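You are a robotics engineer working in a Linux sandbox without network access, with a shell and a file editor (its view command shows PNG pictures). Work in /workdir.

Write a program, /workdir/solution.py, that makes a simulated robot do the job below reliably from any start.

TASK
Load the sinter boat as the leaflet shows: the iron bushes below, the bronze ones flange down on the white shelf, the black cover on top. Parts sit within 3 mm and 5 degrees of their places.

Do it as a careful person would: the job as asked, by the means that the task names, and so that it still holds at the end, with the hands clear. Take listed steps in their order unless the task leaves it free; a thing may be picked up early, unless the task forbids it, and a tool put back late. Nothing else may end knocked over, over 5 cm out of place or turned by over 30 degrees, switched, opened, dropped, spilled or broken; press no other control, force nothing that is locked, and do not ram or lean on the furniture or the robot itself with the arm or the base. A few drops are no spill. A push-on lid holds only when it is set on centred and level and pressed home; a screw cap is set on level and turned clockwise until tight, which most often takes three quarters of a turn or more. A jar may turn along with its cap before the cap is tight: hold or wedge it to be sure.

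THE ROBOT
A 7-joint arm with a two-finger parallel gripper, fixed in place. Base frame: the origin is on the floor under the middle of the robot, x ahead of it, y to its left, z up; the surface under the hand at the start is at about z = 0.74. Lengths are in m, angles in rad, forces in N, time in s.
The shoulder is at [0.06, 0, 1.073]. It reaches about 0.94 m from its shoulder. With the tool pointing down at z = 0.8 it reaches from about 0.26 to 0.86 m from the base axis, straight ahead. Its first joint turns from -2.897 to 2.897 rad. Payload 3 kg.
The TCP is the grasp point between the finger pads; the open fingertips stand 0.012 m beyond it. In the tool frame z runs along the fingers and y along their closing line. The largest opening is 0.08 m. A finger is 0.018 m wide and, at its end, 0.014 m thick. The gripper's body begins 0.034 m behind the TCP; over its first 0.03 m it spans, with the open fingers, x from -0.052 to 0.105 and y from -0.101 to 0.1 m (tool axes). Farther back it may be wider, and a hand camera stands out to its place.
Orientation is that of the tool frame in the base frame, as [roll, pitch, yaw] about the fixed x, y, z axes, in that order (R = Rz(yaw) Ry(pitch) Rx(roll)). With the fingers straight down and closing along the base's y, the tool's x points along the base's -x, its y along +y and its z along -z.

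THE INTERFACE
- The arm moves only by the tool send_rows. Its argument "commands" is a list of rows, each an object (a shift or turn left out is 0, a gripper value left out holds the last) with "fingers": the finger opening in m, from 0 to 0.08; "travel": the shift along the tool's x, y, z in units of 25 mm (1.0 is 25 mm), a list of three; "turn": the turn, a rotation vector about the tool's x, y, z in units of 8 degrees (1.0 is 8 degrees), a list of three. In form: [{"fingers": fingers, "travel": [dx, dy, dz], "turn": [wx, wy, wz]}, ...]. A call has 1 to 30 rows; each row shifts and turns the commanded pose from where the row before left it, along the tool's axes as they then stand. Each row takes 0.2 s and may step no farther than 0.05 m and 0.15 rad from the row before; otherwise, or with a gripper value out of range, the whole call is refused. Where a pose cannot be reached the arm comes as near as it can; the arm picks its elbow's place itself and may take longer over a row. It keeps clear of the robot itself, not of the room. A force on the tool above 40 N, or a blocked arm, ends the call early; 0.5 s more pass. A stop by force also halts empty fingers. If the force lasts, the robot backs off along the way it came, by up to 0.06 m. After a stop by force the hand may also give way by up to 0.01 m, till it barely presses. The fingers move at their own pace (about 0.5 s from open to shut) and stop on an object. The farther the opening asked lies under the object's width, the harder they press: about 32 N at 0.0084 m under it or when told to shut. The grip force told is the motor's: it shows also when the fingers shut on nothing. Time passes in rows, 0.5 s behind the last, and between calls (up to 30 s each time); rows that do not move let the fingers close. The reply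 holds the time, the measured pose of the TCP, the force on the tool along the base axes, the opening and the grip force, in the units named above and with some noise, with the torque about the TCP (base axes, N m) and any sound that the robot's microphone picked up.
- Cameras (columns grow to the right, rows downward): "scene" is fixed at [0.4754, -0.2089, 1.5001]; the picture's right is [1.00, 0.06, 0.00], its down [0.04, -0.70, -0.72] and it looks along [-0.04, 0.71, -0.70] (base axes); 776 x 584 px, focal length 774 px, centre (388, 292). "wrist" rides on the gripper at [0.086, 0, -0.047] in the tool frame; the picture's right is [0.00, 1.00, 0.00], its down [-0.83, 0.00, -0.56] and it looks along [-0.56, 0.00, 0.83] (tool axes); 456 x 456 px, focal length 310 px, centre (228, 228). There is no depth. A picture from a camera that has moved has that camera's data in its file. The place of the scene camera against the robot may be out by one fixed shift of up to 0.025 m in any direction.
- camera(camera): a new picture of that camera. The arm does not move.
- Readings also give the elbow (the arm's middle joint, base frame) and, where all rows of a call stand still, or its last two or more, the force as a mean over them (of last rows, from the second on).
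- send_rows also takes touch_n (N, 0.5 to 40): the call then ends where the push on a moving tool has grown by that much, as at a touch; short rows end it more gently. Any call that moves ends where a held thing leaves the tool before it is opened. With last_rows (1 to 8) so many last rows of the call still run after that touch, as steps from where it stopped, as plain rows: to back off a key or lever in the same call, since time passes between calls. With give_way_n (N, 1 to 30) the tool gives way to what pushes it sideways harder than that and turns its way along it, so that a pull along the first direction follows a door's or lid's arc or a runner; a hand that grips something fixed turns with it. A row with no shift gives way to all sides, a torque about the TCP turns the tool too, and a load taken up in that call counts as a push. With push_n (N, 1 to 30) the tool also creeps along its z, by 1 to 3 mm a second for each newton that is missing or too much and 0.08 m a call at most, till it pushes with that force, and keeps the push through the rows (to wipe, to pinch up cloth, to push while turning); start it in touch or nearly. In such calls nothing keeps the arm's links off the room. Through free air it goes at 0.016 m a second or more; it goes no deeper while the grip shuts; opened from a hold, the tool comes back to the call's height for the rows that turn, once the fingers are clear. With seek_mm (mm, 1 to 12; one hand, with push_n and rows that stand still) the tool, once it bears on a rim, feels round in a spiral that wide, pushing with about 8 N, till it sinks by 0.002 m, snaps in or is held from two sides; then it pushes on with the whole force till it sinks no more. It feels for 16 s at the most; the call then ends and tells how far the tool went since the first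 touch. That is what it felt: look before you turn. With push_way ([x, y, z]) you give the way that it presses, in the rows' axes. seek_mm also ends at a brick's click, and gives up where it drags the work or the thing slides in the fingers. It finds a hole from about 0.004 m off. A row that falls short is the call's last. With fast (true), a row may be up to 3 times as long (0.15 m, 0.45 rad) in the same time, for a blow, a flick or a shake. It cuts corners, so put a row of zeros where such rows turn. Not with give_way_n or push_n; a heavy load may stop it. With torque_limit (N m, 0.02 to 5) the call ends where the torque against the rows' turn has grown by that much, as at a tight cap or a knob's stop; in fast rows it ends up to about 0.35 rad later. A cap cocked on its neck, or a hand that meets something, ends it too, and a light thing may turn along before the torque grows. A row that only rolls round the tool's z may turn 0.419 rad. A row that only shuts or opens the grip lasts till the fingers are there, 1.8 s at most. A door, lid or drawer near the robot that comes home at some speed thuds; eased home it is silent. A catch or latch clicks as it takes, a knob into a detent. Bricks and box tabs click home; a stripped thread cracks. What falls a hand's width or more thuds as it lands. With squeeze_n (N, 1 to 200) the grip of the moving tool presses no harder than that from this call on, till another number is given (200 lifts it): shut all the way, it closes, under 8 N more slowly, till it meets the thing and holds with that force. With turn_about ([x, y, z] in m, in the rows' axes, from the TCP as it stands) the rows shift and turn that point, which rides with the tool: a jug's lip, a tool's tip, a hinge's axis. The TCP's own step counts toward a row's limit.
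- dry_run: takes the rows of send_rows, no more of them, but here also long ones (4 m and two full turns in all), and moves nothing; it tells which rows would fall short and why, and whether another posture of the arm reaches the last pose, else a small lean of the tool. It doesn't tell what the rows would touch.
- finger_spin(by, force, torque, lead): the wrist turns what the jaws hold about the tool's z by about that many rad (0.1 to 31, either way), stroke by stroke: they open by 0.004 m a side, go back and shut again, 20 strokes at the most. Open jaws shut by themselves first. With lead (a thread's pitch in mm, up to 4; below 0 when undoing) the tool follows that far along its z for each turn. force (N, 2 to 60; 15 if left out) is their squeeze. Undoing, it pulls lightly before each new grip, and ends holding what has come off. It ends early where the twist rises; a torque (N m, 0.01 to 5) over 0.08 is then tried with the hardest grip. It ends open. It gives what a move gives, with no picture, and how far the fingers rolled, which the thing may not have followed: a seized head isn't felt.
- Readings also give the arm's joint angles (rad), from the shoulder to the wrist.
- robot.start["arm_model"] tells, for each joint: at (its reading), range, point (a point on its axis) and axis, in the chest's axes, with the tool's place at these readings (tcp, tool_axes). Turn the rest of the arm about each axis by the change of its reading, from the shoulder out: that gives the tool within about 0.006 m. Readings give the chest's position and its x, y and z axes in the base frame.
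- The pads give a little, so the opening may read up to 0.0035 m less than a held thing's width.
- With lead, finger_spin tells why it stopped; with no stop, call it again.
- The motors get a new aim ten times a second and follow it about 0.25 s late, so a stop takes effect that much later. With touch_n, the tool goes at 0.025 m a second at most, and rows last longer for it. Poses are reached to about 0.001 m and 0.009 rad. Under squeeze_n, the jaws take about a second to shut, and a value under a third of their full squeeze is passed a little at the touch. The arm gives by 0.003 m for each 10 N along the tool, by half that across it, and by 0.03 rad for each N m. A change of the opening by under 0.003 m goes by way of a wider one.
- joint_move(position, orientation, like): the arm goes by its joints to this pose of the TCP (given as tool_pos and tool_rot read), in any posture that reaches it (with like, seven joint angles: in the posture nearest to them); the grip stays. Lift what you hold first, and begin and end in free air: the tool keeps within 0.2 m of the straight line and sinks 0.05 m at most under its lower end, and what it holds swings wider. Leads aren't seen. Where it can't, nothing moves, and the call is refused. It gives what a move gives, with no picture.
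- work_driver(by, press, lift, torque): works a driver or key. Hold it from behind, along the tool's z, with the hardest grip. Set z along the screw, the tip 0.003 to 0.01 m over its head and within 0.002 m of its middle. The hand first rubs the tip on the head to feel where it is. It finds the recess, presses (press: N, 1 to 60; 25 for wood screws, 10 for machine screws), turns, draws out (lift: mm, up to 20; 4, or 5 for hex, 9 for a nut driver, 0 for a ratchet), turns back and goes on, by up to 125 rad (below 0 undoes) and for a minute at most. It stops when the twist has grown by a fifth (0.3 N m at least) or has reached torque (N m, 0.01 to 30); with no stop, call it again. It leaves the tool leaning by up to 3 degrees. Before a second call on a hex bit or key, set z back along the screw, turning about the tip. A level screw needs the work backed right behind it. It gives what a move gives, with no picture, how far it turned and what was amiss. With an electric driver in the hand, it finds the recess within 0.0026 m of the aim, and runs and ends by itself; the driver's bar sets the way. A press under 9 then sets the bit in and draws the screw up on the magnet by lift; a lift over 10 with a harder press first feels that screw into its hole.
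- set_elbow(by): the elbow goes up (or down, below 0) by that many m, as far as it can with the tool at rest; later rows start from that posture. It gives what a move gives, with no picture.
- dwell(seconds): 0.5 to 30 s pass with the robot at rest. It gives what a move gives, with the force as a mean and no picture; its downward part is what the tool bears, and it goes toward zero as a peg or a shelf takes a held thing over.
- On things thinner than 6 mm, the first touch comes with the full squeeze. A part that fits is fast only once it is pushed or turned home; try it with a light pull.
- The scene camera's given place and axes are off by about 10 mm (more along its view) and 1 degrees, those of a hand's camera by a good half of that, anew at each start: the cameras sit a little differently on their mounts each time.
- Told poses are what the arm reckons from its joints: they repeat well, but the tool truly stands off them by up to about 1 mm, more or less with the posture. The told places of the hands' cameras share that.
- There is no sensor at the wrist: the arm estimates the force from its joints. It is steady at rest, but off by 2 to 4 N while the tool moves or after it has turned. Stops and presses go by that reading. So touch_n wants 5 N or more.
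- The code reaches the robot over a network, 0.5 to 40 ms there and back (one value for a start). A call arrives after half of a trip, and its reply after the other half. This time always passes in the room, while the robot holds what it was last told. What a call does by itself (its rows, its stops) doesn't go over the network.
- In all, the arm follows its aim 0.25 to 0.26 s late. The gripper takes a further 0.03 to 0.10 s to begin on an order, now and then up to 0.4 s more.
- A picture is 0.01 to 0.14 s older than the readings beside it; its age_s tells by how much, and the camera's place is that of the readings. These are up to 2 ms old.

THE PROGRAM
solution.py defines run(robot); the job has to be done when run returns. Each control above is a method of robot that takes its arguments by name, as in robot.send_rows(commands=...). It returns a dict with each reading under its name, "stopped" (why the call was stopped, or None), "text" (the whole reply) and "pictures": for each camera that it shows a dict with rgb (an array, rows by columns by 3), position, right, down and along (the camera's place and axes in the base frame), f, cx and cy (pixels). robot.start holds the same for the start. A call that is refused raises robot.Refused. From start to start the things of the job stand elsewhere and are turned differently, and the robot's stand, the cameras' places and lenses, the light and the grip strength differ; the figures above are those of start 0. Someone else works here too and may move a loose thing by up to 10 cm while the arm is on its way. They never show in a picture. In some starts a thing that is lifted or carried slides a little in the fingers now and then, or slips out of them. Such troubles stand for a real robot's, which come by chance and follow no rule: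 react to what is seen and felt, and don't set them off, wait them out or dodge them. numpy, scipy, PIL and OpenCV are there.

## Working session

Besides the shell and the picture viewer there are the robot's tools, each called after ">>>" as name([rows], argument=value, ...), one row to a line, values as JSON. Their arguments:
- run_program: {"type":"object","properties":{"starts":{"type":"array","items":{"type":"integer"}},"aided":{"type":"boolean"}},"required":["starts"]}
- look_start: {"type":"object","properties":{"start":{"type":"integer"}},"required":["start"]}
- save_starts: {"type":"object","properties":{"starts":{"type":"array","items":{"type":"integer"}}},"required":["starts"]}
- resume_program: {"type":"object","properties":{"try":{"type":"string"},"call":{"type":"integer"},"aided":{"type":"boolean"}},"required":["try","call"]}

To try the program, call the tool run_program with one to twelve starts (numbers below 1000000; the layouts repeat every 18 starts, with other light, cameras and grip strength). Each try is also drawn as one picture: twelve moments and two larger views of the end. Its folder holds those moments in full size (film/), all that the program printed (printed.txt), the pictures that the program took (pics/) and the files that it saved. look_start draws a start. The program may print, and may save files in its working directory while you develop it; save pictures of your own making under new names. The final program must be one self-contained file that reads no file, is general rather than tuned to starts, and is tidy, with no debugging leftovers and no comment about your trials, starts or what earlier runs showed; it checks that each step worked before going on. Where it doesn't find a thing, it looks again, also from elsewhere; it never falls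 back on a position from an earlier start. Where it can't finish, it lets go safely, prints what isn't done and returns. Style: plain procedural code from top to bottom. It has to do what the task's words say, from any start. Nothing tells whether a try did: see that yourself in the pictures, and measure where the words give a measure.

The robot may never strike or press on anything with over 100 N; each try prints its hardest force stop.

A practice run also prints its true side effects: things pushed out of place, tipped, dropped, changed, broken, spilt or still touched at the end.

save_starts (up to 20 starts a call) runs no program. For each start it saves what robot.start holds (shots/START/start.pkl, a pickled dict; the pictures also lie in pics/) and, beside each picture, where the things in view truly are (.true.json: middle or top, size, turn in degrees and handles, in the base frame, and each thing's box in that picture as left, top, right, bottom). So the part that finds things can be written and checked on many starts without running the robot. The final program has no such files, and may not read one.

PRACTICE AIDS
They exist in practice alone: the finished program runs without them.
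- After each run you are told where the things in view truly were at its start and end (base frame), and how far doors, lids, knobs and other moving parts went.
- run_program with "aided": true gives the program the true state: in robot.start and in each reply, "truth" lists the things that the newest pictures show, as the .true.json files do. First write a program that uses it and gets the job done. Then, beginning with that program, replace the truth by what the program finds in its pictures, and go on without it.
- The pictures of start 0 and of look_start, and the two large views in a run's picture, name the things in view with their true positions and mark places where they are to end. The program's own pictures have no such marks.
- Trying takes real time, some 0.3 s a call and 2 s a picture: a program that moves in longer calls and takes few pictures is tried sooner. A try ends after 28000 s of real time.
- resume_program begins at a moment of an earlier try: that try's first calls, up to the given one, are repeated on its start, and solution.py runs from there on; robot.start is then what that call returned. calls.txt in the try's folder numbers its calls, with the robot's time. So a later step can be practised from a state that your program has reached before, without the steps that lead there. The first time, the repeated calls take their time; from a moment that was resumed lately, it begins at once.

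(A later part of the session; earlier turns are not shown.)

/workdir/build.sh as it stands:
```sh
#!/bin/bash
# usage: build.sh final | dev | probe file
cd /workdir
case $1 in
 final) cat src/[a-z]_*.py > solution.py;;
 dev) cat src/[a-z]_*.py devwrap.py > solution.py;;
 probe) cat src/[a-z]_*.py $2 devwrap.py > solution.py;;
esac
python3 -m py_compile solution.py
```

View /workdir/v/a.png

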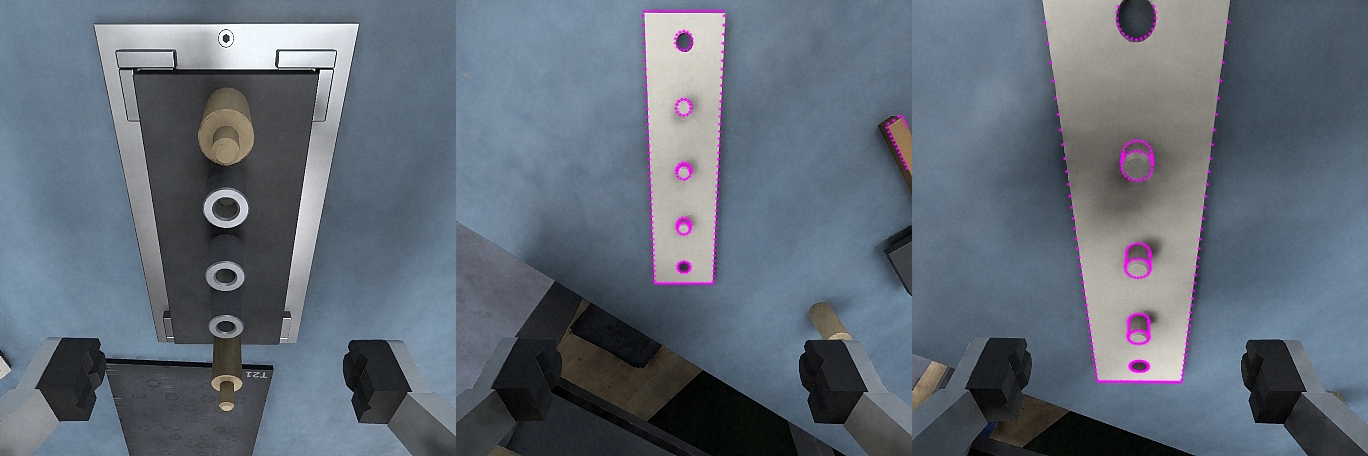

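>>> run_program(starts=[3060,3061,3062,3063,3064,3065,3066,3068,3069,3070,3071,3072], aided=true)

```text
start 3060: the program ran to its end; ended at 523 s after 246 calls; force stops 0; side effects: none; picture: runs/044_start3060/film.png
truly, at the start (base frame, m): long iron bush middle [0.301, 0.507, 0.754], turned 37.0 degrees; flanged bronze bush middle [0.245, 0.765, 0.757], turned -21.0 degrees; long iron bush middle [0.136, 0.719, 0.754], turned -171.0 degrees; flanged bronze bush middle [0.32, 0.807, 0.757], turned -138.0 degrees; long iron bush middle [0.042, 0.746, 0.754], turned -136.0 degrees; flanged bronze bush middle [0.228, 0.832, 0.757], turned 62.0 degrees; ceramic prop middle [0.439, 0.681, 0.77], turned 100.0 degrees; ceramic prop middle [0.638, 0.206, 0.77], turned -131.0 degrees; ceramic prop middle [0.777, 0.225, 0.77], turned -113.0 degrees; ceramic prop middle [0.365, 0.456, 0.77], turned 94.0 degrees; ceramic shelf middle [0.569, 0.616, 0.75], turned -19.0 degrees; graphite cover middle [0.687, 0.376, 0.758], turned -48.0 degrees; bush carrier tray middle [0.288, 0.756, 0.743], turned 41.0 degrees
truly, at the end (base frame, m): long iron bush middle [0.481, 0.509, 0.774], turned 18.0 degrees; flanged bronze bush middle [0.45, 0.541, 0.823], turned -53.0 degrees; long iron bush middle [0.415, 0.574, 0.774], turned 150.0 degrees; flanged bronze bush middle [0.416, 0.574, 0.823], turned -75.0 degrees; long iron bush middle [0.449, 0.541, 0.774], turned 178.0 degrees; flanged bronze bush middle [0.482, 0.509, 0.823], turned -61.0 degrees; ceramic prop middle [0.511, 0.479, 0.79], turned 54.0 degrees; ceramic prop middle [0.387, 0.604, 0.842], turned -106.0 degrees; ceramic prop middle [0.511, 0.479, 0.842], turned -85.0 degrees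; ceramic prop middle [0.386, 0.604, 0.79], turned 82.0 degrees; ceramic shelf middle [0.449, 0.542, 0.814], turned -45.0 degrees; graphite cover middle [0.45, 0.541, 0.86], turned -45.0 degrees; bush carrier tray middle [0.288, 0.756, 0.743], turned 41.0 degrees
Done: all twelve parts were seen at their places.
clock 523 real 706 cpu 85 calls 247

start 3061: the program ran to its end; ended at 523 s after 244 calls; force stops 0; side effects: none; picture: runs/044_start3061/film.png
truly, at the start (base frame, m): long iron bush middle [0.739, 0.222, 0.76], turned -149.0 degrees; flanged bronze bush middle [0.785, 0.353, 0.754], turned 26.0 degrees; long iron bush middle [0.844, 0.401, 0.754], turned -24.0 degrees; flanged bronze bush middle [0.766, 0.048, 0.751], turned -87.0 degrees; long iron bush middle [0.45, 0.239, 0.754], turned 33.0 degrees; flanged bronze bush middle [0.65, 0.202, 0.757], turned 51.0 degrees; ceramic prop middle [0.493, 0.114, 0.77], turned -160.0 degrees; ceramic prop middle [0.518, 0.068, 0.77], turned -145.0 degrees; ceramic prop middle [0.491, -0.097, 0.77], turned 144.0 degrees; ceramic prop middle [0.557, -0.262, 0.77], turned -154.0 degrees; ceramic shelf middle [0.694, -0.389, 0.76], turned 91.0 degrees; graphite cover middle [0.758, -0.276, 0.758], turned -81.0 degrees; sinter boat base middle [0.65, 0.015, 0.76], turned -90.0 degrees; bush carrier tray middle [0.685, 0.295, 0.743], turned 0.0 degrees
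truly, at the end (base frame, m): long iron bush middle [0.65, 0.061, 0.774], turned -167.0 degrees; flanged bronze bush middle [0.65, -0.032, 0.823], turned -66.0 degrees; long iron bush middle [0.65, -0.031, 0.774], turned 40.0 degrees; flanged bronze bush middle [0.65, 0.06, 0.823], turned -151.0 degrees; long iron bush middle [0.651, 0.015, 0.774], turned 1.0 degrees; flanged bronze bush middle [0.65, 0.014, 0.823], turned 3.0 degrees; ceramic prop middle [0.65, 0.102, 0.842], turned -175.0 degrees; ceramic prop middle [0.65, 0.103, 0.79], turned -153.0 degrees; ceramic prop middle [0.65, -0.073, 0.79], turned 157.0 degrees; ceramic prop middle [0.65, -0.073, 0.842], turned -126.0 degrees; ceramic shelf middle [0.65, 0.014, 0.814], turned 90.0 degrees; graphite cover middle [0.65, 0.015, 0.86], turned -90.0 degrees; sinter boat base middle [0.65, 0.015, 0.76], turned -90.0 degrees; bush carrier tray middle [0.685, 0.295, 0.743], turned 0.0 degrees
Done: all twelve parts were seen at their places.
clock 522 real 731 cpu 95 calls 245

start 3062: the program ran to its end; ended at 542 s after 256 calls; force stops 0; side effects: none; picture: runs/044_start3062/film.png
truly, at the start (base frame, m): long iron bush middle [0.237, 0.747, 0.76], turned -70.0 degrees; flanged bronze bush middle [0.461, 0.54, 0.751], turned -5.0 degrees; long iron bush middle [0.527, 0.611, 0.754], turned -114.0 degrees; flanged bronze bush middle [0.282, 0.711, 0.757], turned -2.0 degrees; long iron bush middle [0.371, 0.328, 0.754], turned 34.0 degrees; flanged bronze bush middle [0.645, 0.562, 0.751], turned -76.0 degrees; ceramic prop middle [0.601, 0.271, 0.77], turned 67.0 degrees; ceramic prop middle [0.815, 0.127, 0.77], turned -111.0 degrees; ceramic prop middle [0.643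, 0.297, 0.77], turned 56.0 degrees; ceramic prop middle [0.451, 0.335, 0.77], turned 114.0 degrees; ceramic shelf middle [0.73, 0.062, 0.75], turned 126.0 degrees; graphite cover middle [0.838, 0.338, 0.758], turned -50.0 degrees; sinter boat base middle [0.555, 0.435, 0.76], turned -45.0 degrees; bush carrier tray middle [0.343, 0.689, 0.743], turned 29.0 degrees
truly, at the end (base frame, m): long iron bush middle [0.588, 0.402, 0.774], turned -101.0 degrees; flanged bronze bush middle [0.523, 0.467, 0.823], turned 17.0 degrees; long iron bush middle [0.523, 0.467, 0.774], turned -121.0 degrees; flanged bronze bush middle [0.556, 0.434, 0.823], turned -30.0 degrees; long iron bush middle [0.555, 0.435, 0.774], turned 32.0 degrees; flanged bronze bush middle [0.588, 0.402, 0.823], turned -15.0 degrees; ceramic prop middle [0.617, 0.372, 0.79], turned 130.0 degrees; ceramic prop middle [0.617, 0.372, 0.842], turned -76.0 degrees; ceramic prop middle [0.493, 0.497, 0.842], turned 119.0 degrees; ceramic prop middle [0.493, 0.497, 0.79], turned 119.0 degrees; ceramic shelf middle [0.556, 0.434, 0.814], turned 135.0 degrees; graphite cover middle [0.555, 0.435, 0.86], turned -45.0 degrees; sinter boat base middle [0.555, 0.435, 0.76], turned -45.0 degrees; bush carrier tray middle [0.343, 0.689, 0.743], turned 29.0 degrees
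Done: all twelve parts were seen at their places.
clock 542 real 762 cpu 106 calls 257

start 3063: the program ran to its end; ended at 567 s after 263 calls; force stops 0; side effects: none; picture: runs/044_start3063/film.png
truly, at the start (base frame, m): long iron bush middle [0.821, 0.131, 0.754], turned -15.0 degrees; flanged bronze bush middle [0.777, 0.269, 0.756], turned -18.0 degrees; long iron bush middle [0.67, 0.451, 0.76], turned 66.0 degrees; flanged bronze bush middle [0.503, 0.154, 0.751], turned 161.0 degrees; long iron bush middle [0.83, 0.303, 0.754], turned -157.0 degrees; flanged bronze bush middle [0.712, 0.504, 0.754], turned 32.0 degrees; ceramic prop middle [0.774, -0.056, 0.77], turned -162.0 degrees; ceramic prop middle [0.554, -0.228, 0.77], turned -120.0 degrees; ceramic prop middle [0.463, -0.038, 0.77], turned 35.0 degrees; ceramic prop middle [0.658, -0.366, 0.77], turned 42.0 degrees; ceramic shelf middle [0.705, -0.227, 0.764], turned -72.0 degrees; graphite cover middle [0.791, -0.2, 0.758], turned -72.0 degrees; sinter boat base middle [0.65, 0.065, 0.76], turned -90.0 degrees; plate rest middle [0.748, -0.214, 0.747], turned -72.0 degrees
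truly, at the end (base frame, m): long iron bush middle [0.651, 0.111, 0.774], turned 75.0 degrees; flanged bronze bush middle [0.652, 0.11, 0.823], turned 61.0 degrees; long iron bush middle [0.651, 0.065, 0.774], turned 30.0 degrees; flanged bronze bush middle [0.651, 0.064, 0.823], turned 141.0 degrees; long iron bush middle [0.65, 0.02, 0.774], turned -89.0 degrees; flanged bronze bush middle [0.651, 0.018, 0.823], turned 79.0 degrees; ceramic prop middle [0.651, 0.153, 0.79], turned -157.0 degrees; ceramic prop middle [0.651, 0.153, 0.842], turned -96.0 degrees; ceramic prop middle [0.651, -0.023, 0.79], turned 41.0 degrees; ceramic prop middle [0.651, -0.023, 0.842], turned 74.0 degrees; ceramic shelf middle [0.651, 0.065, 0.814], turned -90.0 degrees; graphite cover middle [0.651, 0.065, 0.86], turned -90.0 degrees; sinter boat base middle [0.65, 0.065, 0.76], turned -90.0 degrees; plate rest middle [0.748, -0.214, 0.747], turned -72.0 degrees
TROUBLE 50 the iron is not where it was
Done: all twelve parts were seen at their places.
clock 567 real 748 cpu 95 calls 264

start 3064: the program ran to its end; ended at 510 s after 243 calls; force stops 0; side effects: none; picture: runs/044_start3064/film.png
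truly, at the start (base frame, m): long iron bush middle [0.43, 0.118, 0.754], turned -27.0 degrees; flanged bronze bush middle [0.625, 0.14, 0.755], turned -98.0 degrees; long iron bush middle [0.635, 0.38, 0.76], turned -54.0 degrees; flanged bronze bush middle [0.7, 0.007, 0.751], turned 13.0 degrees; long iron bush middle [0.747, 0.277, 0.76], turned -156.0 degrees; flanged bronze bush middle [0.61, 0.311, 0.755], turned -144.0 degrees; ceramic prop middle [0.762, -0.04, 0.77], turned 85.0 degrees; ceramic prop middle [0.743, -0.081, 0.77], turned -70.0 degrees; ceramic prop middle [0.581, -0.279, 0.77], turned 80.0 degrees; ceramic prop middle [0.505, -0.439, 0.77], turned 152.0 degrees; ceramic shelf middle [0.448, -0.263, 0.75], turned 124.0 degrees; graphite cover middle [0.745, -0.293, 0.758], turned -89.0 degrees; sinter boat base middle [0.6, -0.035, 0.76], turned -90.0 degrees
truly, at the end (base frame, m): long iron bush middle [0.601, -0.081, 0.774], turned -45.0 degrees; flanged bronze bush middle [0.601, -0.083, 0.823], turned 84.0 degrees; long iron bush middle [0.6, 0.011, 0.774], turned -87.0 degrees; flanged bronze bush middle [0.601, 0.01, 0.823], turned -63.0 degrees; long iron bush middle [0.601, -0.035, 0.774], turned -177.0 degrees; flanged bronze bush middle [0.601, -0.037, 0.823], turned 126.0 degrees; ceramic prop middle [0.601, 0.052, 0.842], turned 164.0 degrees; ceramic prop middle [0.601, -0.124, 0.79], turned -4.0 degrees; ceramic prop middle [0.601, 0.052, 0.79], turned 108.0 degrees; ceramic prop middle [0.601, -0.125, 0.842], turned -163.0 degrees; ceramic shelf middle [0.601, -0.037, 0.814], turned 90.0 degrees; graphite cover middle [0.601, -0.037, 0.86], turned -90.0 degrees; sinter boat base middle [0.601, -0.035, 0.76], turned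 -90.0 degrees
Done: all twelve parts were seen at their places.
clock 510 real 721 cpu 97 calls 244

start 3065: the program ran to its end; ended at 491 s after 242 calls; force stops 0; side effects: none; picture: runs/044_start3065/film.png
truly, at the start (base frame, m): long iron bush middle [0.812, -0.134, 0.754], turned 116.0 degrees; flanged bronze bush middle [0.65, 0.16, 0.755], turned 70.0 degrees; long iron bush middle [0.48, 0.133, 0.754], turned 124.0 degrees; flanged bronze bush middle [0.717, 0.107, 0.751], turned 140.0 degrees; long iron bush middle [0.767, 0.034, 0.754], turned -144.0 degrees; flanged bronze bush middle [0.803, 0.148, 0.751], turned -174.0 degrees; ceramic prop middle [0.541, 0.014, 0.77], turned 86.0 degrees; ceramic prop middle [0.754, -0.042, 0.77], turned 116.0 degrees; ceramic prop middle [0.547, -0.17, 0.77], turned 33.0 degrees; ceramic prop middle [0.496, -0.424, 0.77], turned -131.0 degrees; ceramic shelf middle [0.71, -0.308, 0.764], turned -101.0 degrees; graphite cover middle [0.799, -0.326, 0.758], turned -101.0 degrees; bush carrier tray middle [0.705, 0.285, 0.743], turned -9.0 degrees; sinter boat base middle [0.65, -0.035, 0.76], turned -90.0 degrees
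truly, at the end (base frame, m): flanged bronze bush middle [0.65, -0.082, 0.823], turned -115.0 degrees; long iron bush middle [0.65, 0.012, 0.774], turned 106.0 degrees; flanged bronze bush middle [0.65, -0.036, 0.823], turned 146.0 degrees; long iron bush middle [0.65, -0.035, 0.774], turned -147.0 degrees; flanged bronze bush middle [0.65, 0.01, 0.823], turned -111.0 degrees; ceramic prop middle [0.65, -0.123, 0.842], turned 145.0 degrees; ceramic prop middle [0.65, -0.123, 0.79], turned 120.0 degrees; ceramic prop middle [0.65, 0.053, 0.79], turned 53.0 degrees; ceramic prop middle [0.65, 0.053, 0.842], turned -86.0 degrees; ceramic shelf middle [0.65, -0.035, 0.814], turned -90.0 degrees; graphite cover middle [0.65, -0.036, 0.86], turned -90.0 degrees; bush carrier tray middle [0.705, 0.285, 0.743], turned -9.0 degrees; sinter boat base middle [0.65, -0.035, 0.76], turned -90.0 degrees
Done: all twelve parts were seen at their places.
clock 491 real 702 cpu 86 calls 243

start 3066: the program ran to its end; ended at 483 s after 239 calls; force stops 0; side effects: none; picture: runs/044_start3066/film.png
truly, at the start (base frame, m): long iron bush middle [0.734, 0.072, 0.754], turned -61.0 degrees; flanged bronze bush middle [0.731, -0.01, 0.751], turned 107.0 degrees; long iron bush middle [0.5, 0.034, 0.754], turned -80.0 degrees; flanged bronze bush middle [0.771, -0.081, 0.751], turned -143.0 degrees; long iron bush middle [0.532, 0.382, 0.76], turned -92.0 degrees; flanged bronze bush middle [0.603, 0.232, 0.757], turned 73.0 degrees; ceramic prop middle [0.496, 0.084, 0.77], turned -116.0 degrees; ceramic prop middle [0.677, 0.064, 0.77], turned 146.0 degrees; ceramic prop middle [0.471, -0.075, 0.77], turned -60.0 degrees; ceramic prop middle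 [0.792, -0.197, 0.77], turned -106.0 degrees; ceramic shelf middle [0.631, -0.307, 0.764], turned -117.0 degrees; graphite cover middle [0.711, -0.347, 0.758], turned -117.0 degrees; sinter boat base middle [0.6, -0.035, 0.76], turned -90.0 degrees
truly, at the end (base frame, m): long iron bush middle [0.6, -0.081, 0.774], turned -113.0 degrees; flanged bronze bush middle [0.6, 0.011, 0.823], turned 64.0 degrees; long iron bush middle [0.6, -0.035, 0.774], turned -40.0 degrees; flanged bronze bush middle [0.6, -0.08, 0.823], turned -62.0 degrees; long iron bush middle [0.6, 0.011, 0.774], turned -132.0 degrees; flanged bronze bush middle [0.6, -0.035, 0.823], turned 49.0 degrees; ceramic prop middle [0.6, -0.122, 0.79], turned -127.0 degrees; ceramic prop middle [0.6, -0.122, 0.842], turned 65.0 degrees; ceramic prop middle [0.6, 0.054, 0.79], turned -50.0 degrees; ceramic prop middle [0.6, 0.054, 0.842], turned -16.0 degrees; ceramic shelf middle [0.6, -0.034, 0.814], turned -90.0 degrees; graphite cover middle [0.6, -0.034, 0.86], turned -90.0 degrees; sinter boat base middle [0.6, -0.035, 0.76], turned -90.0 degrees
Done: all twelve parts were seen at their places.
clock 483 real 726 cpu 104 calls 240

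start 3068: the program ran to its end; ended at 555 s after 253 calls; force stops 0; side effects: none; picture: runs/044_start3068/film.png
truly, at the start (base frame, m): long iron bush middle [0.597, 0.102, 0.754], turned -31.0 degrees; flanged bronze bush middle [0.467, 0.043, 0.751], turned -78.0 degrees; long iron bush middle [0.618, 0.34, 0.76], turned 91.0 degrees; flanged bronze bush middle [0.795, 0.116, 0.751], turned -33.0 degrees; long iron bush middle [0.79, -0.034, 0.754], turned -40.0 degrees; flanged bronze bush middle [0.713, 0.273, 0.755], turned 64.0 degrees; ceramic prop middle [0.744, 0.102, 0.77], turned -13.0 degrees; ceramic prop middle [0.791, -0.468, 0.77], turned 101.0 degrees; ceramic prop middle [0.652, -0.411, 0.77], turned 44.0 degrees; ceramic prop middle [0.436, -0.359, 0.77], turned 9.0 degrees; ceramic shelf middle [0.721, -0.33, 0.764], turned -92.0 degrees; graphite cover middle [0.811, -0.332, 0.758], turned -92.0 degrees; sinter boat base middle [0.65, -0.035, 0.76], turned -90.0 degrees
truly, at the end (base frame, m): long iron bush middle [0.65, -0.081, 0.774], turned 88.0 degrees; flanged bronze bush middle [0.65, 0.011, 0.823], turned -84.0 degrees; long iron bush middle [0.65, -0.035, 0.774], turned 60.0 degrees; flanged bronze bush middle [0.65, -0.081, 0.823], turned 18.0 degrees; long iron bush middle [0.65, 0.012, 0.774], turned 8.0 degrees; flanged bronze bush middle [0.651, -0.035, 0.823], turned -17.0 degrees; ceramic prop middle [0.65, 0.054, 0.79], turned -21.0 degrees; ceramic prop middle [0.65, -0.123, 0.842], turned 59.0 degrees; ceramic prop middle [0.65, 0.054, 0.842], turned 79.0 degrees; ceramic prop middle [0.65, -0.122, 0.79], turned 54.0 degrees; ceramic shelf middle [0.65, -0.035, 0.814], turned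 -90.0 degrees; graphite cover middle [0.65, -0.035, 0.86], turned -90.0 degrees; sinter boat base middle [0.65, -0.035, 0.76], turned -90.0 degrees
Done: all twelve parts were seen at their places.
clock 555 real 810 cpu 115 calls 254

start 3069: the program ran to its end; ended at 601 s after 282 calls; force stops 0; side effects: none; picture: runs/044_start3069/film.png
truly, at the start (base frame, m): long iron bush middle [0.586, 0.22, 0.754], turned -176.0 degrees; flanged bronze bush middle [0.796, -0.01, 0.751], turned 21.0 degrees; long iron bush middle [0.763, 0.108, 0.754], turned 106.0 degrees; flanged bronze bush middle [0.513, 0.298, 0.751], turned -96.0 degrees; long iron bush middle [0.725, 0.198, 0.76], turned 39.0 degrees; flanged bronze bush middle [0.856, 0.275, 0.751], turned -98.0 degrees; ceramic prop middle [0.798, -0.064, 0.77], turned 143.0 degrees; ceramic prop middle [0.528, 0.041, 0.77], turned -96.0 degrees; ceramic prop middle [0.49, -0.183, 0.77], turned -71.0 degrees; ceramic prop middle [0.703, -0.163, 0.77], turned -94.0 degrees; ceramic shelf middle [0.531, -0.399, 0.75], turned 161.0 degrees; graphite cover middle [0.791, -0.254, 0.758], turned -86.0 degrees; bush carrier tray middle [0.685, 0.295, 0.743], turned 0.0 degrees
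truly, at the end (base frame, m): flanged bronze bush middle [0.651, 0.061, 0.823], turned 142.0 degrees; long iron bush middle [0.65, 0.061, 0.774], turned 157.0 degrees; flanged bronze bush middle [0.65, 0.014, 0.823], turned -131.0 degrees; long iron bush middle [0.65, 0.015, 0.774], turned 23.0 degrees; flanged bronze bush middle [0.651, -0.032, 0.823], turned -177.0 degrees; ceramic prop middle [0.651, -0.072, 0.842], turned -153.0 degrees; ceramic prop middle [0.65, 0.103, 0.79], turned -101.0 degrees; ceramic prop middle [0.65, 0.103, 0.842], turned -80.0 degrees; ceramic shelf middle [0.651, 0.015, 0.814], turned -90.0 degrees; graphite cover middle [0.65, 0.015, 0.86], turned -90.0 degrees; bush carrier tray middle [0.685, 0.295, 0.743], turned 0.0 degrees
TROUBLE 113 a move stopped: stopped in row 8: the held thing left the tool; the commanded pose is now the measured one
TROUBLE 249 a move stopped: stopped in row 7: the held thing left the tool; the commanded pose is now the measured one
Done: all twelve parts were seen at their places.
clock 601 real 783 cpu 107 calls 283

start 3070: the program ran to its end; ended at 487 s after 237 calls; force stops 0; side effects: none; picture: runs/044_start3070/film.png
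truly, at the start (base frame, m): long iron bush middle [0.75, -0.107, 0.754], turned 69.0 degrees; flanged bronze bush middle [0.441, 0.136, 0.751], turned 26.0 degrees; long iron bush middle [0.781, 0.316, 0.754], turned 51.0 degrees; flanged bronze bush middle [0.719, -0.019, 0.751], turned 6.0 degrees; long iron bush middle [0.756, 0.094, 0.754], turned -169.0 degrees; flanged bronze bush middle [0.449, 0.199, 0.751], turned 74.0 degrees; ceramic prop middle [0.698, -0.101, 0.77], turned -60.0 degrees; ceramic prop middle [0.382, -0.021, 0.77], turned -127.0 degrees; ceramic prop middle [0.429, -0.234, 0.77], turned 48.0 degrees; ceramic prop middle [0.476, -0.287, 0.77], turned 33.0 degrees; ceramic shelf middle [0.553, -0.326, 0.75], turned -93.0 degrees; graphite cover middle [0.712, -0.305, 0.758], turned -81.0 degrees; sinter boat base middle [0.6, -0.035, 0.76], turned -90.0 degrees; bush carrier tray middle [0.635, 0.245, 0.743], turned 0.0 degrees
truly, at the end (base frame, m): long iron bush middle [0.6, -0.034, 0.774], turned 137.0 degrees; flanged bronze bush middle [0.599, 0.011, 0.823], turned 6.0 degrees; long iron bush middle [0.6, -0.081, 0.774], turned 27.0 degrees; flanged bronze bush middle [0.6, -0.082, 0.823], turned -52.0 degrees; long iron bush middle [0.6, 0.012, 0.774], turned -87.0 degrees; flanged bronze bush middle [0.6, -0.036, 0.823], turned 46.0 degrees; ceramic prop middle [0.6, 0.053, 0.79], turned -52.0 degrees; ceramic prop middle [0.6, -0.123, 0.79], turned -124.0 degrees; ceramic prop middle [0.599, 0.053, 0.842], turned 66.0 degrees; ceramic prop middle [0.6, -0.123, 0.842], turned 67.0 degrees; ceramic shelf middle [0.599, -0.035, 0.814], turned -90.0 degrees; graphite cover middle [0.6, -0.035, 0.86], turned -90.0 degrees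; sinter boat base middle [0.6, -0.035, 0.76], turned -90.0 degrees; bush carrier tray middle [0.635, 0.245, 0.743], turned 0.0 degrees
Done: all twelve parts were seen at their places.
clock 487 real 732 cpu 93 calls 238

start 3071: the program ran to its end; ended at 639 s after 283 calls; force stops 0; side effects: none; picture: runs/044_start3071/film.png
truly, at the start (base frame, m): long iron bush middle [0.746, 0.055, 0.754], turned -164.0 degrees; flanged bronze bush middle [0.746, -0.205, 0.751], turned 7.0 degrees; long iron bush middle [0.643, 0.044, 0.76], turned -54.0 degrees; flanged bronze bush middle [0.819, 0.148, 0.751], turned 146.0 degrees; long iron bush middle [0.663, -0.054, 0.76], turned -130.0 degrees; flanged bronze bush middle [0.507, -0.128, 0.751], turned -87.0 degrees; ceramic prop middle [0.725, -0.379, 0.77], turned 21.0 degrees; ceramic prop middle [0.444, -0.233, 0.77], turned -176.0 degrees; ceramic prop middle [0.697, -0.321, 0.77], turned 106.0 degrees; ceramic prop middle [0.449, -0.377, 0.77], turned -165.0 degrees; ceramic shelf middle [0.523, -0.63, 0.758], turned 144.0 degrees; graphite cover middle [0.612, -0.508, 0.758], turned -66.0 degrees; plate rest middle [0.571, -0.526, 0.747], turned -66.0 degrees; sinter boat base middle [0.6, -0.235, 0.76], turned -90.0 degrees
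truly, at the end (base frame, m): long iron bush middle [0.6, -0.236, 0.774], turned -167.0 degrees; flanged bronze bush middle [0.599, -0.19, 0.823], turned 69.0 degrees; long iron bush middle [0.6, -0.19, 0.774], turned -88.0 degrees; flanged bronze bush middle [0.6, -0.235, 0.823], turned 135.0 degrees; long iron bush middle [0.6, -0.282, 0.774], turned -124.0 degrees; flanged bronze bush middle [0.6, -0.282, 0.823], turned -11.0 degrees; ceramic prop middle [0.6, -0.323, 0.842], turned 66.0 degrees; ceramic prop middle [0.6, -0.323, 0.79], turned -144.0 degrees; ceramic prop middle [0.6, -0.147, 0.79], turned 133.0 degrees; ceramic prop middle [0.6, -0.147, 0.842], turned -120.0 degrees; ceramic shelf middle [0.6, -0.235, 0.814], turned 90.0 degrees; graphite cover middle [0.6, -0.235, 0.86], turned -90.0 degrees; plate rest middle [0.571, -0.525, 0.747], turned -66.0 degrees; sinter boat base middle [0.6, -0.236, 0.76], turned -90.0 degrees
TROUBLE 52 the iron is not where it was
Done: all twelve parts were seen at their places.
clock 639 real 822 cpu 131 calls 284

start 3072: the program ran to its end; ended at 548 s after 264 calls; force stops 0; side effects: none; picture: runs/044_start3072/film.png
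truly, at the start (base frame, m): long iron bush middle [0.787, 0.091, 0.754], turned -10.0 degrees; flanged bronze bush middle [0.752, -0.095, 0.751], turned -93.0 degrees; long iron bush middle [0.837, 0.002, 0.754], turned 40.0 degrees; flanged bronze bush middle [0.725, 0.356, 0.757], turned 160.0 degrees; long iron bush middle [0.835, 0.213, 0.754], turned -134.0 degrees; flanged bronze bush middle [0.46, 0.259, 0.751], turned -144.0 degrees; ceramic prop middle [0.534, -0.082, 0.77], turned -107.0 degrees; ceramic prop middle [0.833, -0.221, 0.77], turned -17.0 degrees; ceramic prop middle [0.503, -0.288, 0.77], turned 108.0 degrees; ceramic prop middle [0.583, -0.363, 0.77], turned -172.0 degrees; ceramic shelf middle [0.674, -0.295, 0.764], turned -90.0 degrees; graphite cover middle [0.764, -0.296, 0.758], turned -90.0 degrees; sinter boat base middle [0.65, -0.035, 0.76], turned -90.0 degrees; plate rest middle [0.719, -0.295, 0.747], turned -90.0 degrees
truly, at the end (base frame, m): long iron bush middle [0.649, -0.033, 0.774], turned 43.0 degrees; flanged bronze bush middle [0.649, -0.082, 0.823], turned -166.0 degrees; long iron bush middle [0.649, -0.079, 0.774], turned 130.0 degrees; flanged bronze bush middle [0.648, -0.035, 0.823], turned 132.0 degrees; long iron bush middle [0.649, 0.013, 0.774], turned -70.0 degrees; flanged bronze bush middle [0.649, 0.01, 0.823], turned -177.0 degrees; ceramic prop middle [0.649, 0.054, 0.79], turned -97.0 degrees; ceramic prop middle [0.65, -0.122, 0.842], turned 59.0 degrees; ceramic prop middle [0.649, -0.122, 0.79], turned 125.0 degrees; ceramic prop middle [0.649, 0.054, 0.842], turned -136.0 degrees; ceramic shelf middle [0.649, -0.035, 0.814], turned -90.0 degrees; graphite cover middle [0.65, -0.035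, 0.86], turned -90.0 degrees; sinter boat base middle [0.65, -0.034, 0.76], turned -90.0 degrees; plate rest middle [0.718, -0.295, 0.747], turned -90.0 degrees
TROUBLE 57 the iron is not where it was
TROUBLE 171 a move stopped: stopped in row 7: the held thing left the tool; the commanded pose is now the measured one
Done: all twelve parts were seen at their places.
clock 548 real 744 cpu 94 calls 265
```

```bash
cd /workdir; rm -rf src_v6; cp -r src src_v6; cat p_stress.py; cat t24.py
```

```text
# practice only: self-made drops during carries
_rng=None; _drops=[0]
_send=send
def send(poses,fingers=None,from_row=0,**o):
    global _rng
    if _rng is None: _rng=np.random.default_rng(int(abs(arm['robot'].start['pictures']['wrist']['rgb'][::7,::7].astype(int).sum())))
    if arm['held'] and not o and len(poses)>9 and holding() and _drops[0]<DROPS and arm['held']['kind'] in KINDS and _rng.random()<CHANCE:
        k=int(_rng.integers(4,len(poses))); _drops[0]+=1
        print('   DROP',arm['held']['kind'],'row %d/%d'%(k,len(poses)),poses[k]['pos'])
        _send(poses[:k+1],min(0.08,arm['opening']+0.012),max(0,k-2))
        _send([arm['aim']]*2,0.0)
        return 'self-made drop'
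    return _send(poses,fingers,from_row,**o)
DROPS,CHANCE,KINDS=4,0.27,("iron","prop","bronze","shelf","cover")
# final offsets (mm) of the parts from their places on the boat, from aided logs
exec(open('dev.py').read())
import collections
S=collections.defaultdict(list)
for d in sys.argv[1:]:
    L,N=pickle.load(open(d+'/log.pkl','rb'))
    boat=None; fin={}
    for n,k,r in L:
        for t in truth_of(r):
            if t['name']=='sinter boat base': boat=t
    B=thing('boat',[*boat['centre'][:2],0.744],about_z(np.radians(boat['yaw'])))
    for n,k,r in L:
        if n!='camera': continue
        for t in truth_of(r):
            kind=NAMES.get(t['name']); c=within(B,t['centre'])
            for st in STEPS:
                h={'iron':.014,'prop':.03,'shelf':.01,'bronze':.011,'cover':.004}[st[0]]
                if st[0]==kind and norm(c-[st[1],0,st[2]+h])<0.006: fin[st]=(B['rot']@(c-[st[1],0,st[2]+h]))*1000
    for st,o in fin.items(): S[(st[0],round(st[2],3))].append(o)
for k,v in S.items():
    v=np.array(v); print(k,len(v),'mean',v.mean(0).round(2),'sd',v.std(0).round(2),'worst',np.sort(norm(v[:,:2]))[-4:].round(1))
```

```bash
cd /workdir; sed -i "s/_rng.random()<CHANCE:/_rng.random()<(0.5 if arm['held']['kind'] in FLAT else 0.16):/" p_stress.py; ./build.sh probe p_stress.py
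```

```text
(no output)
```

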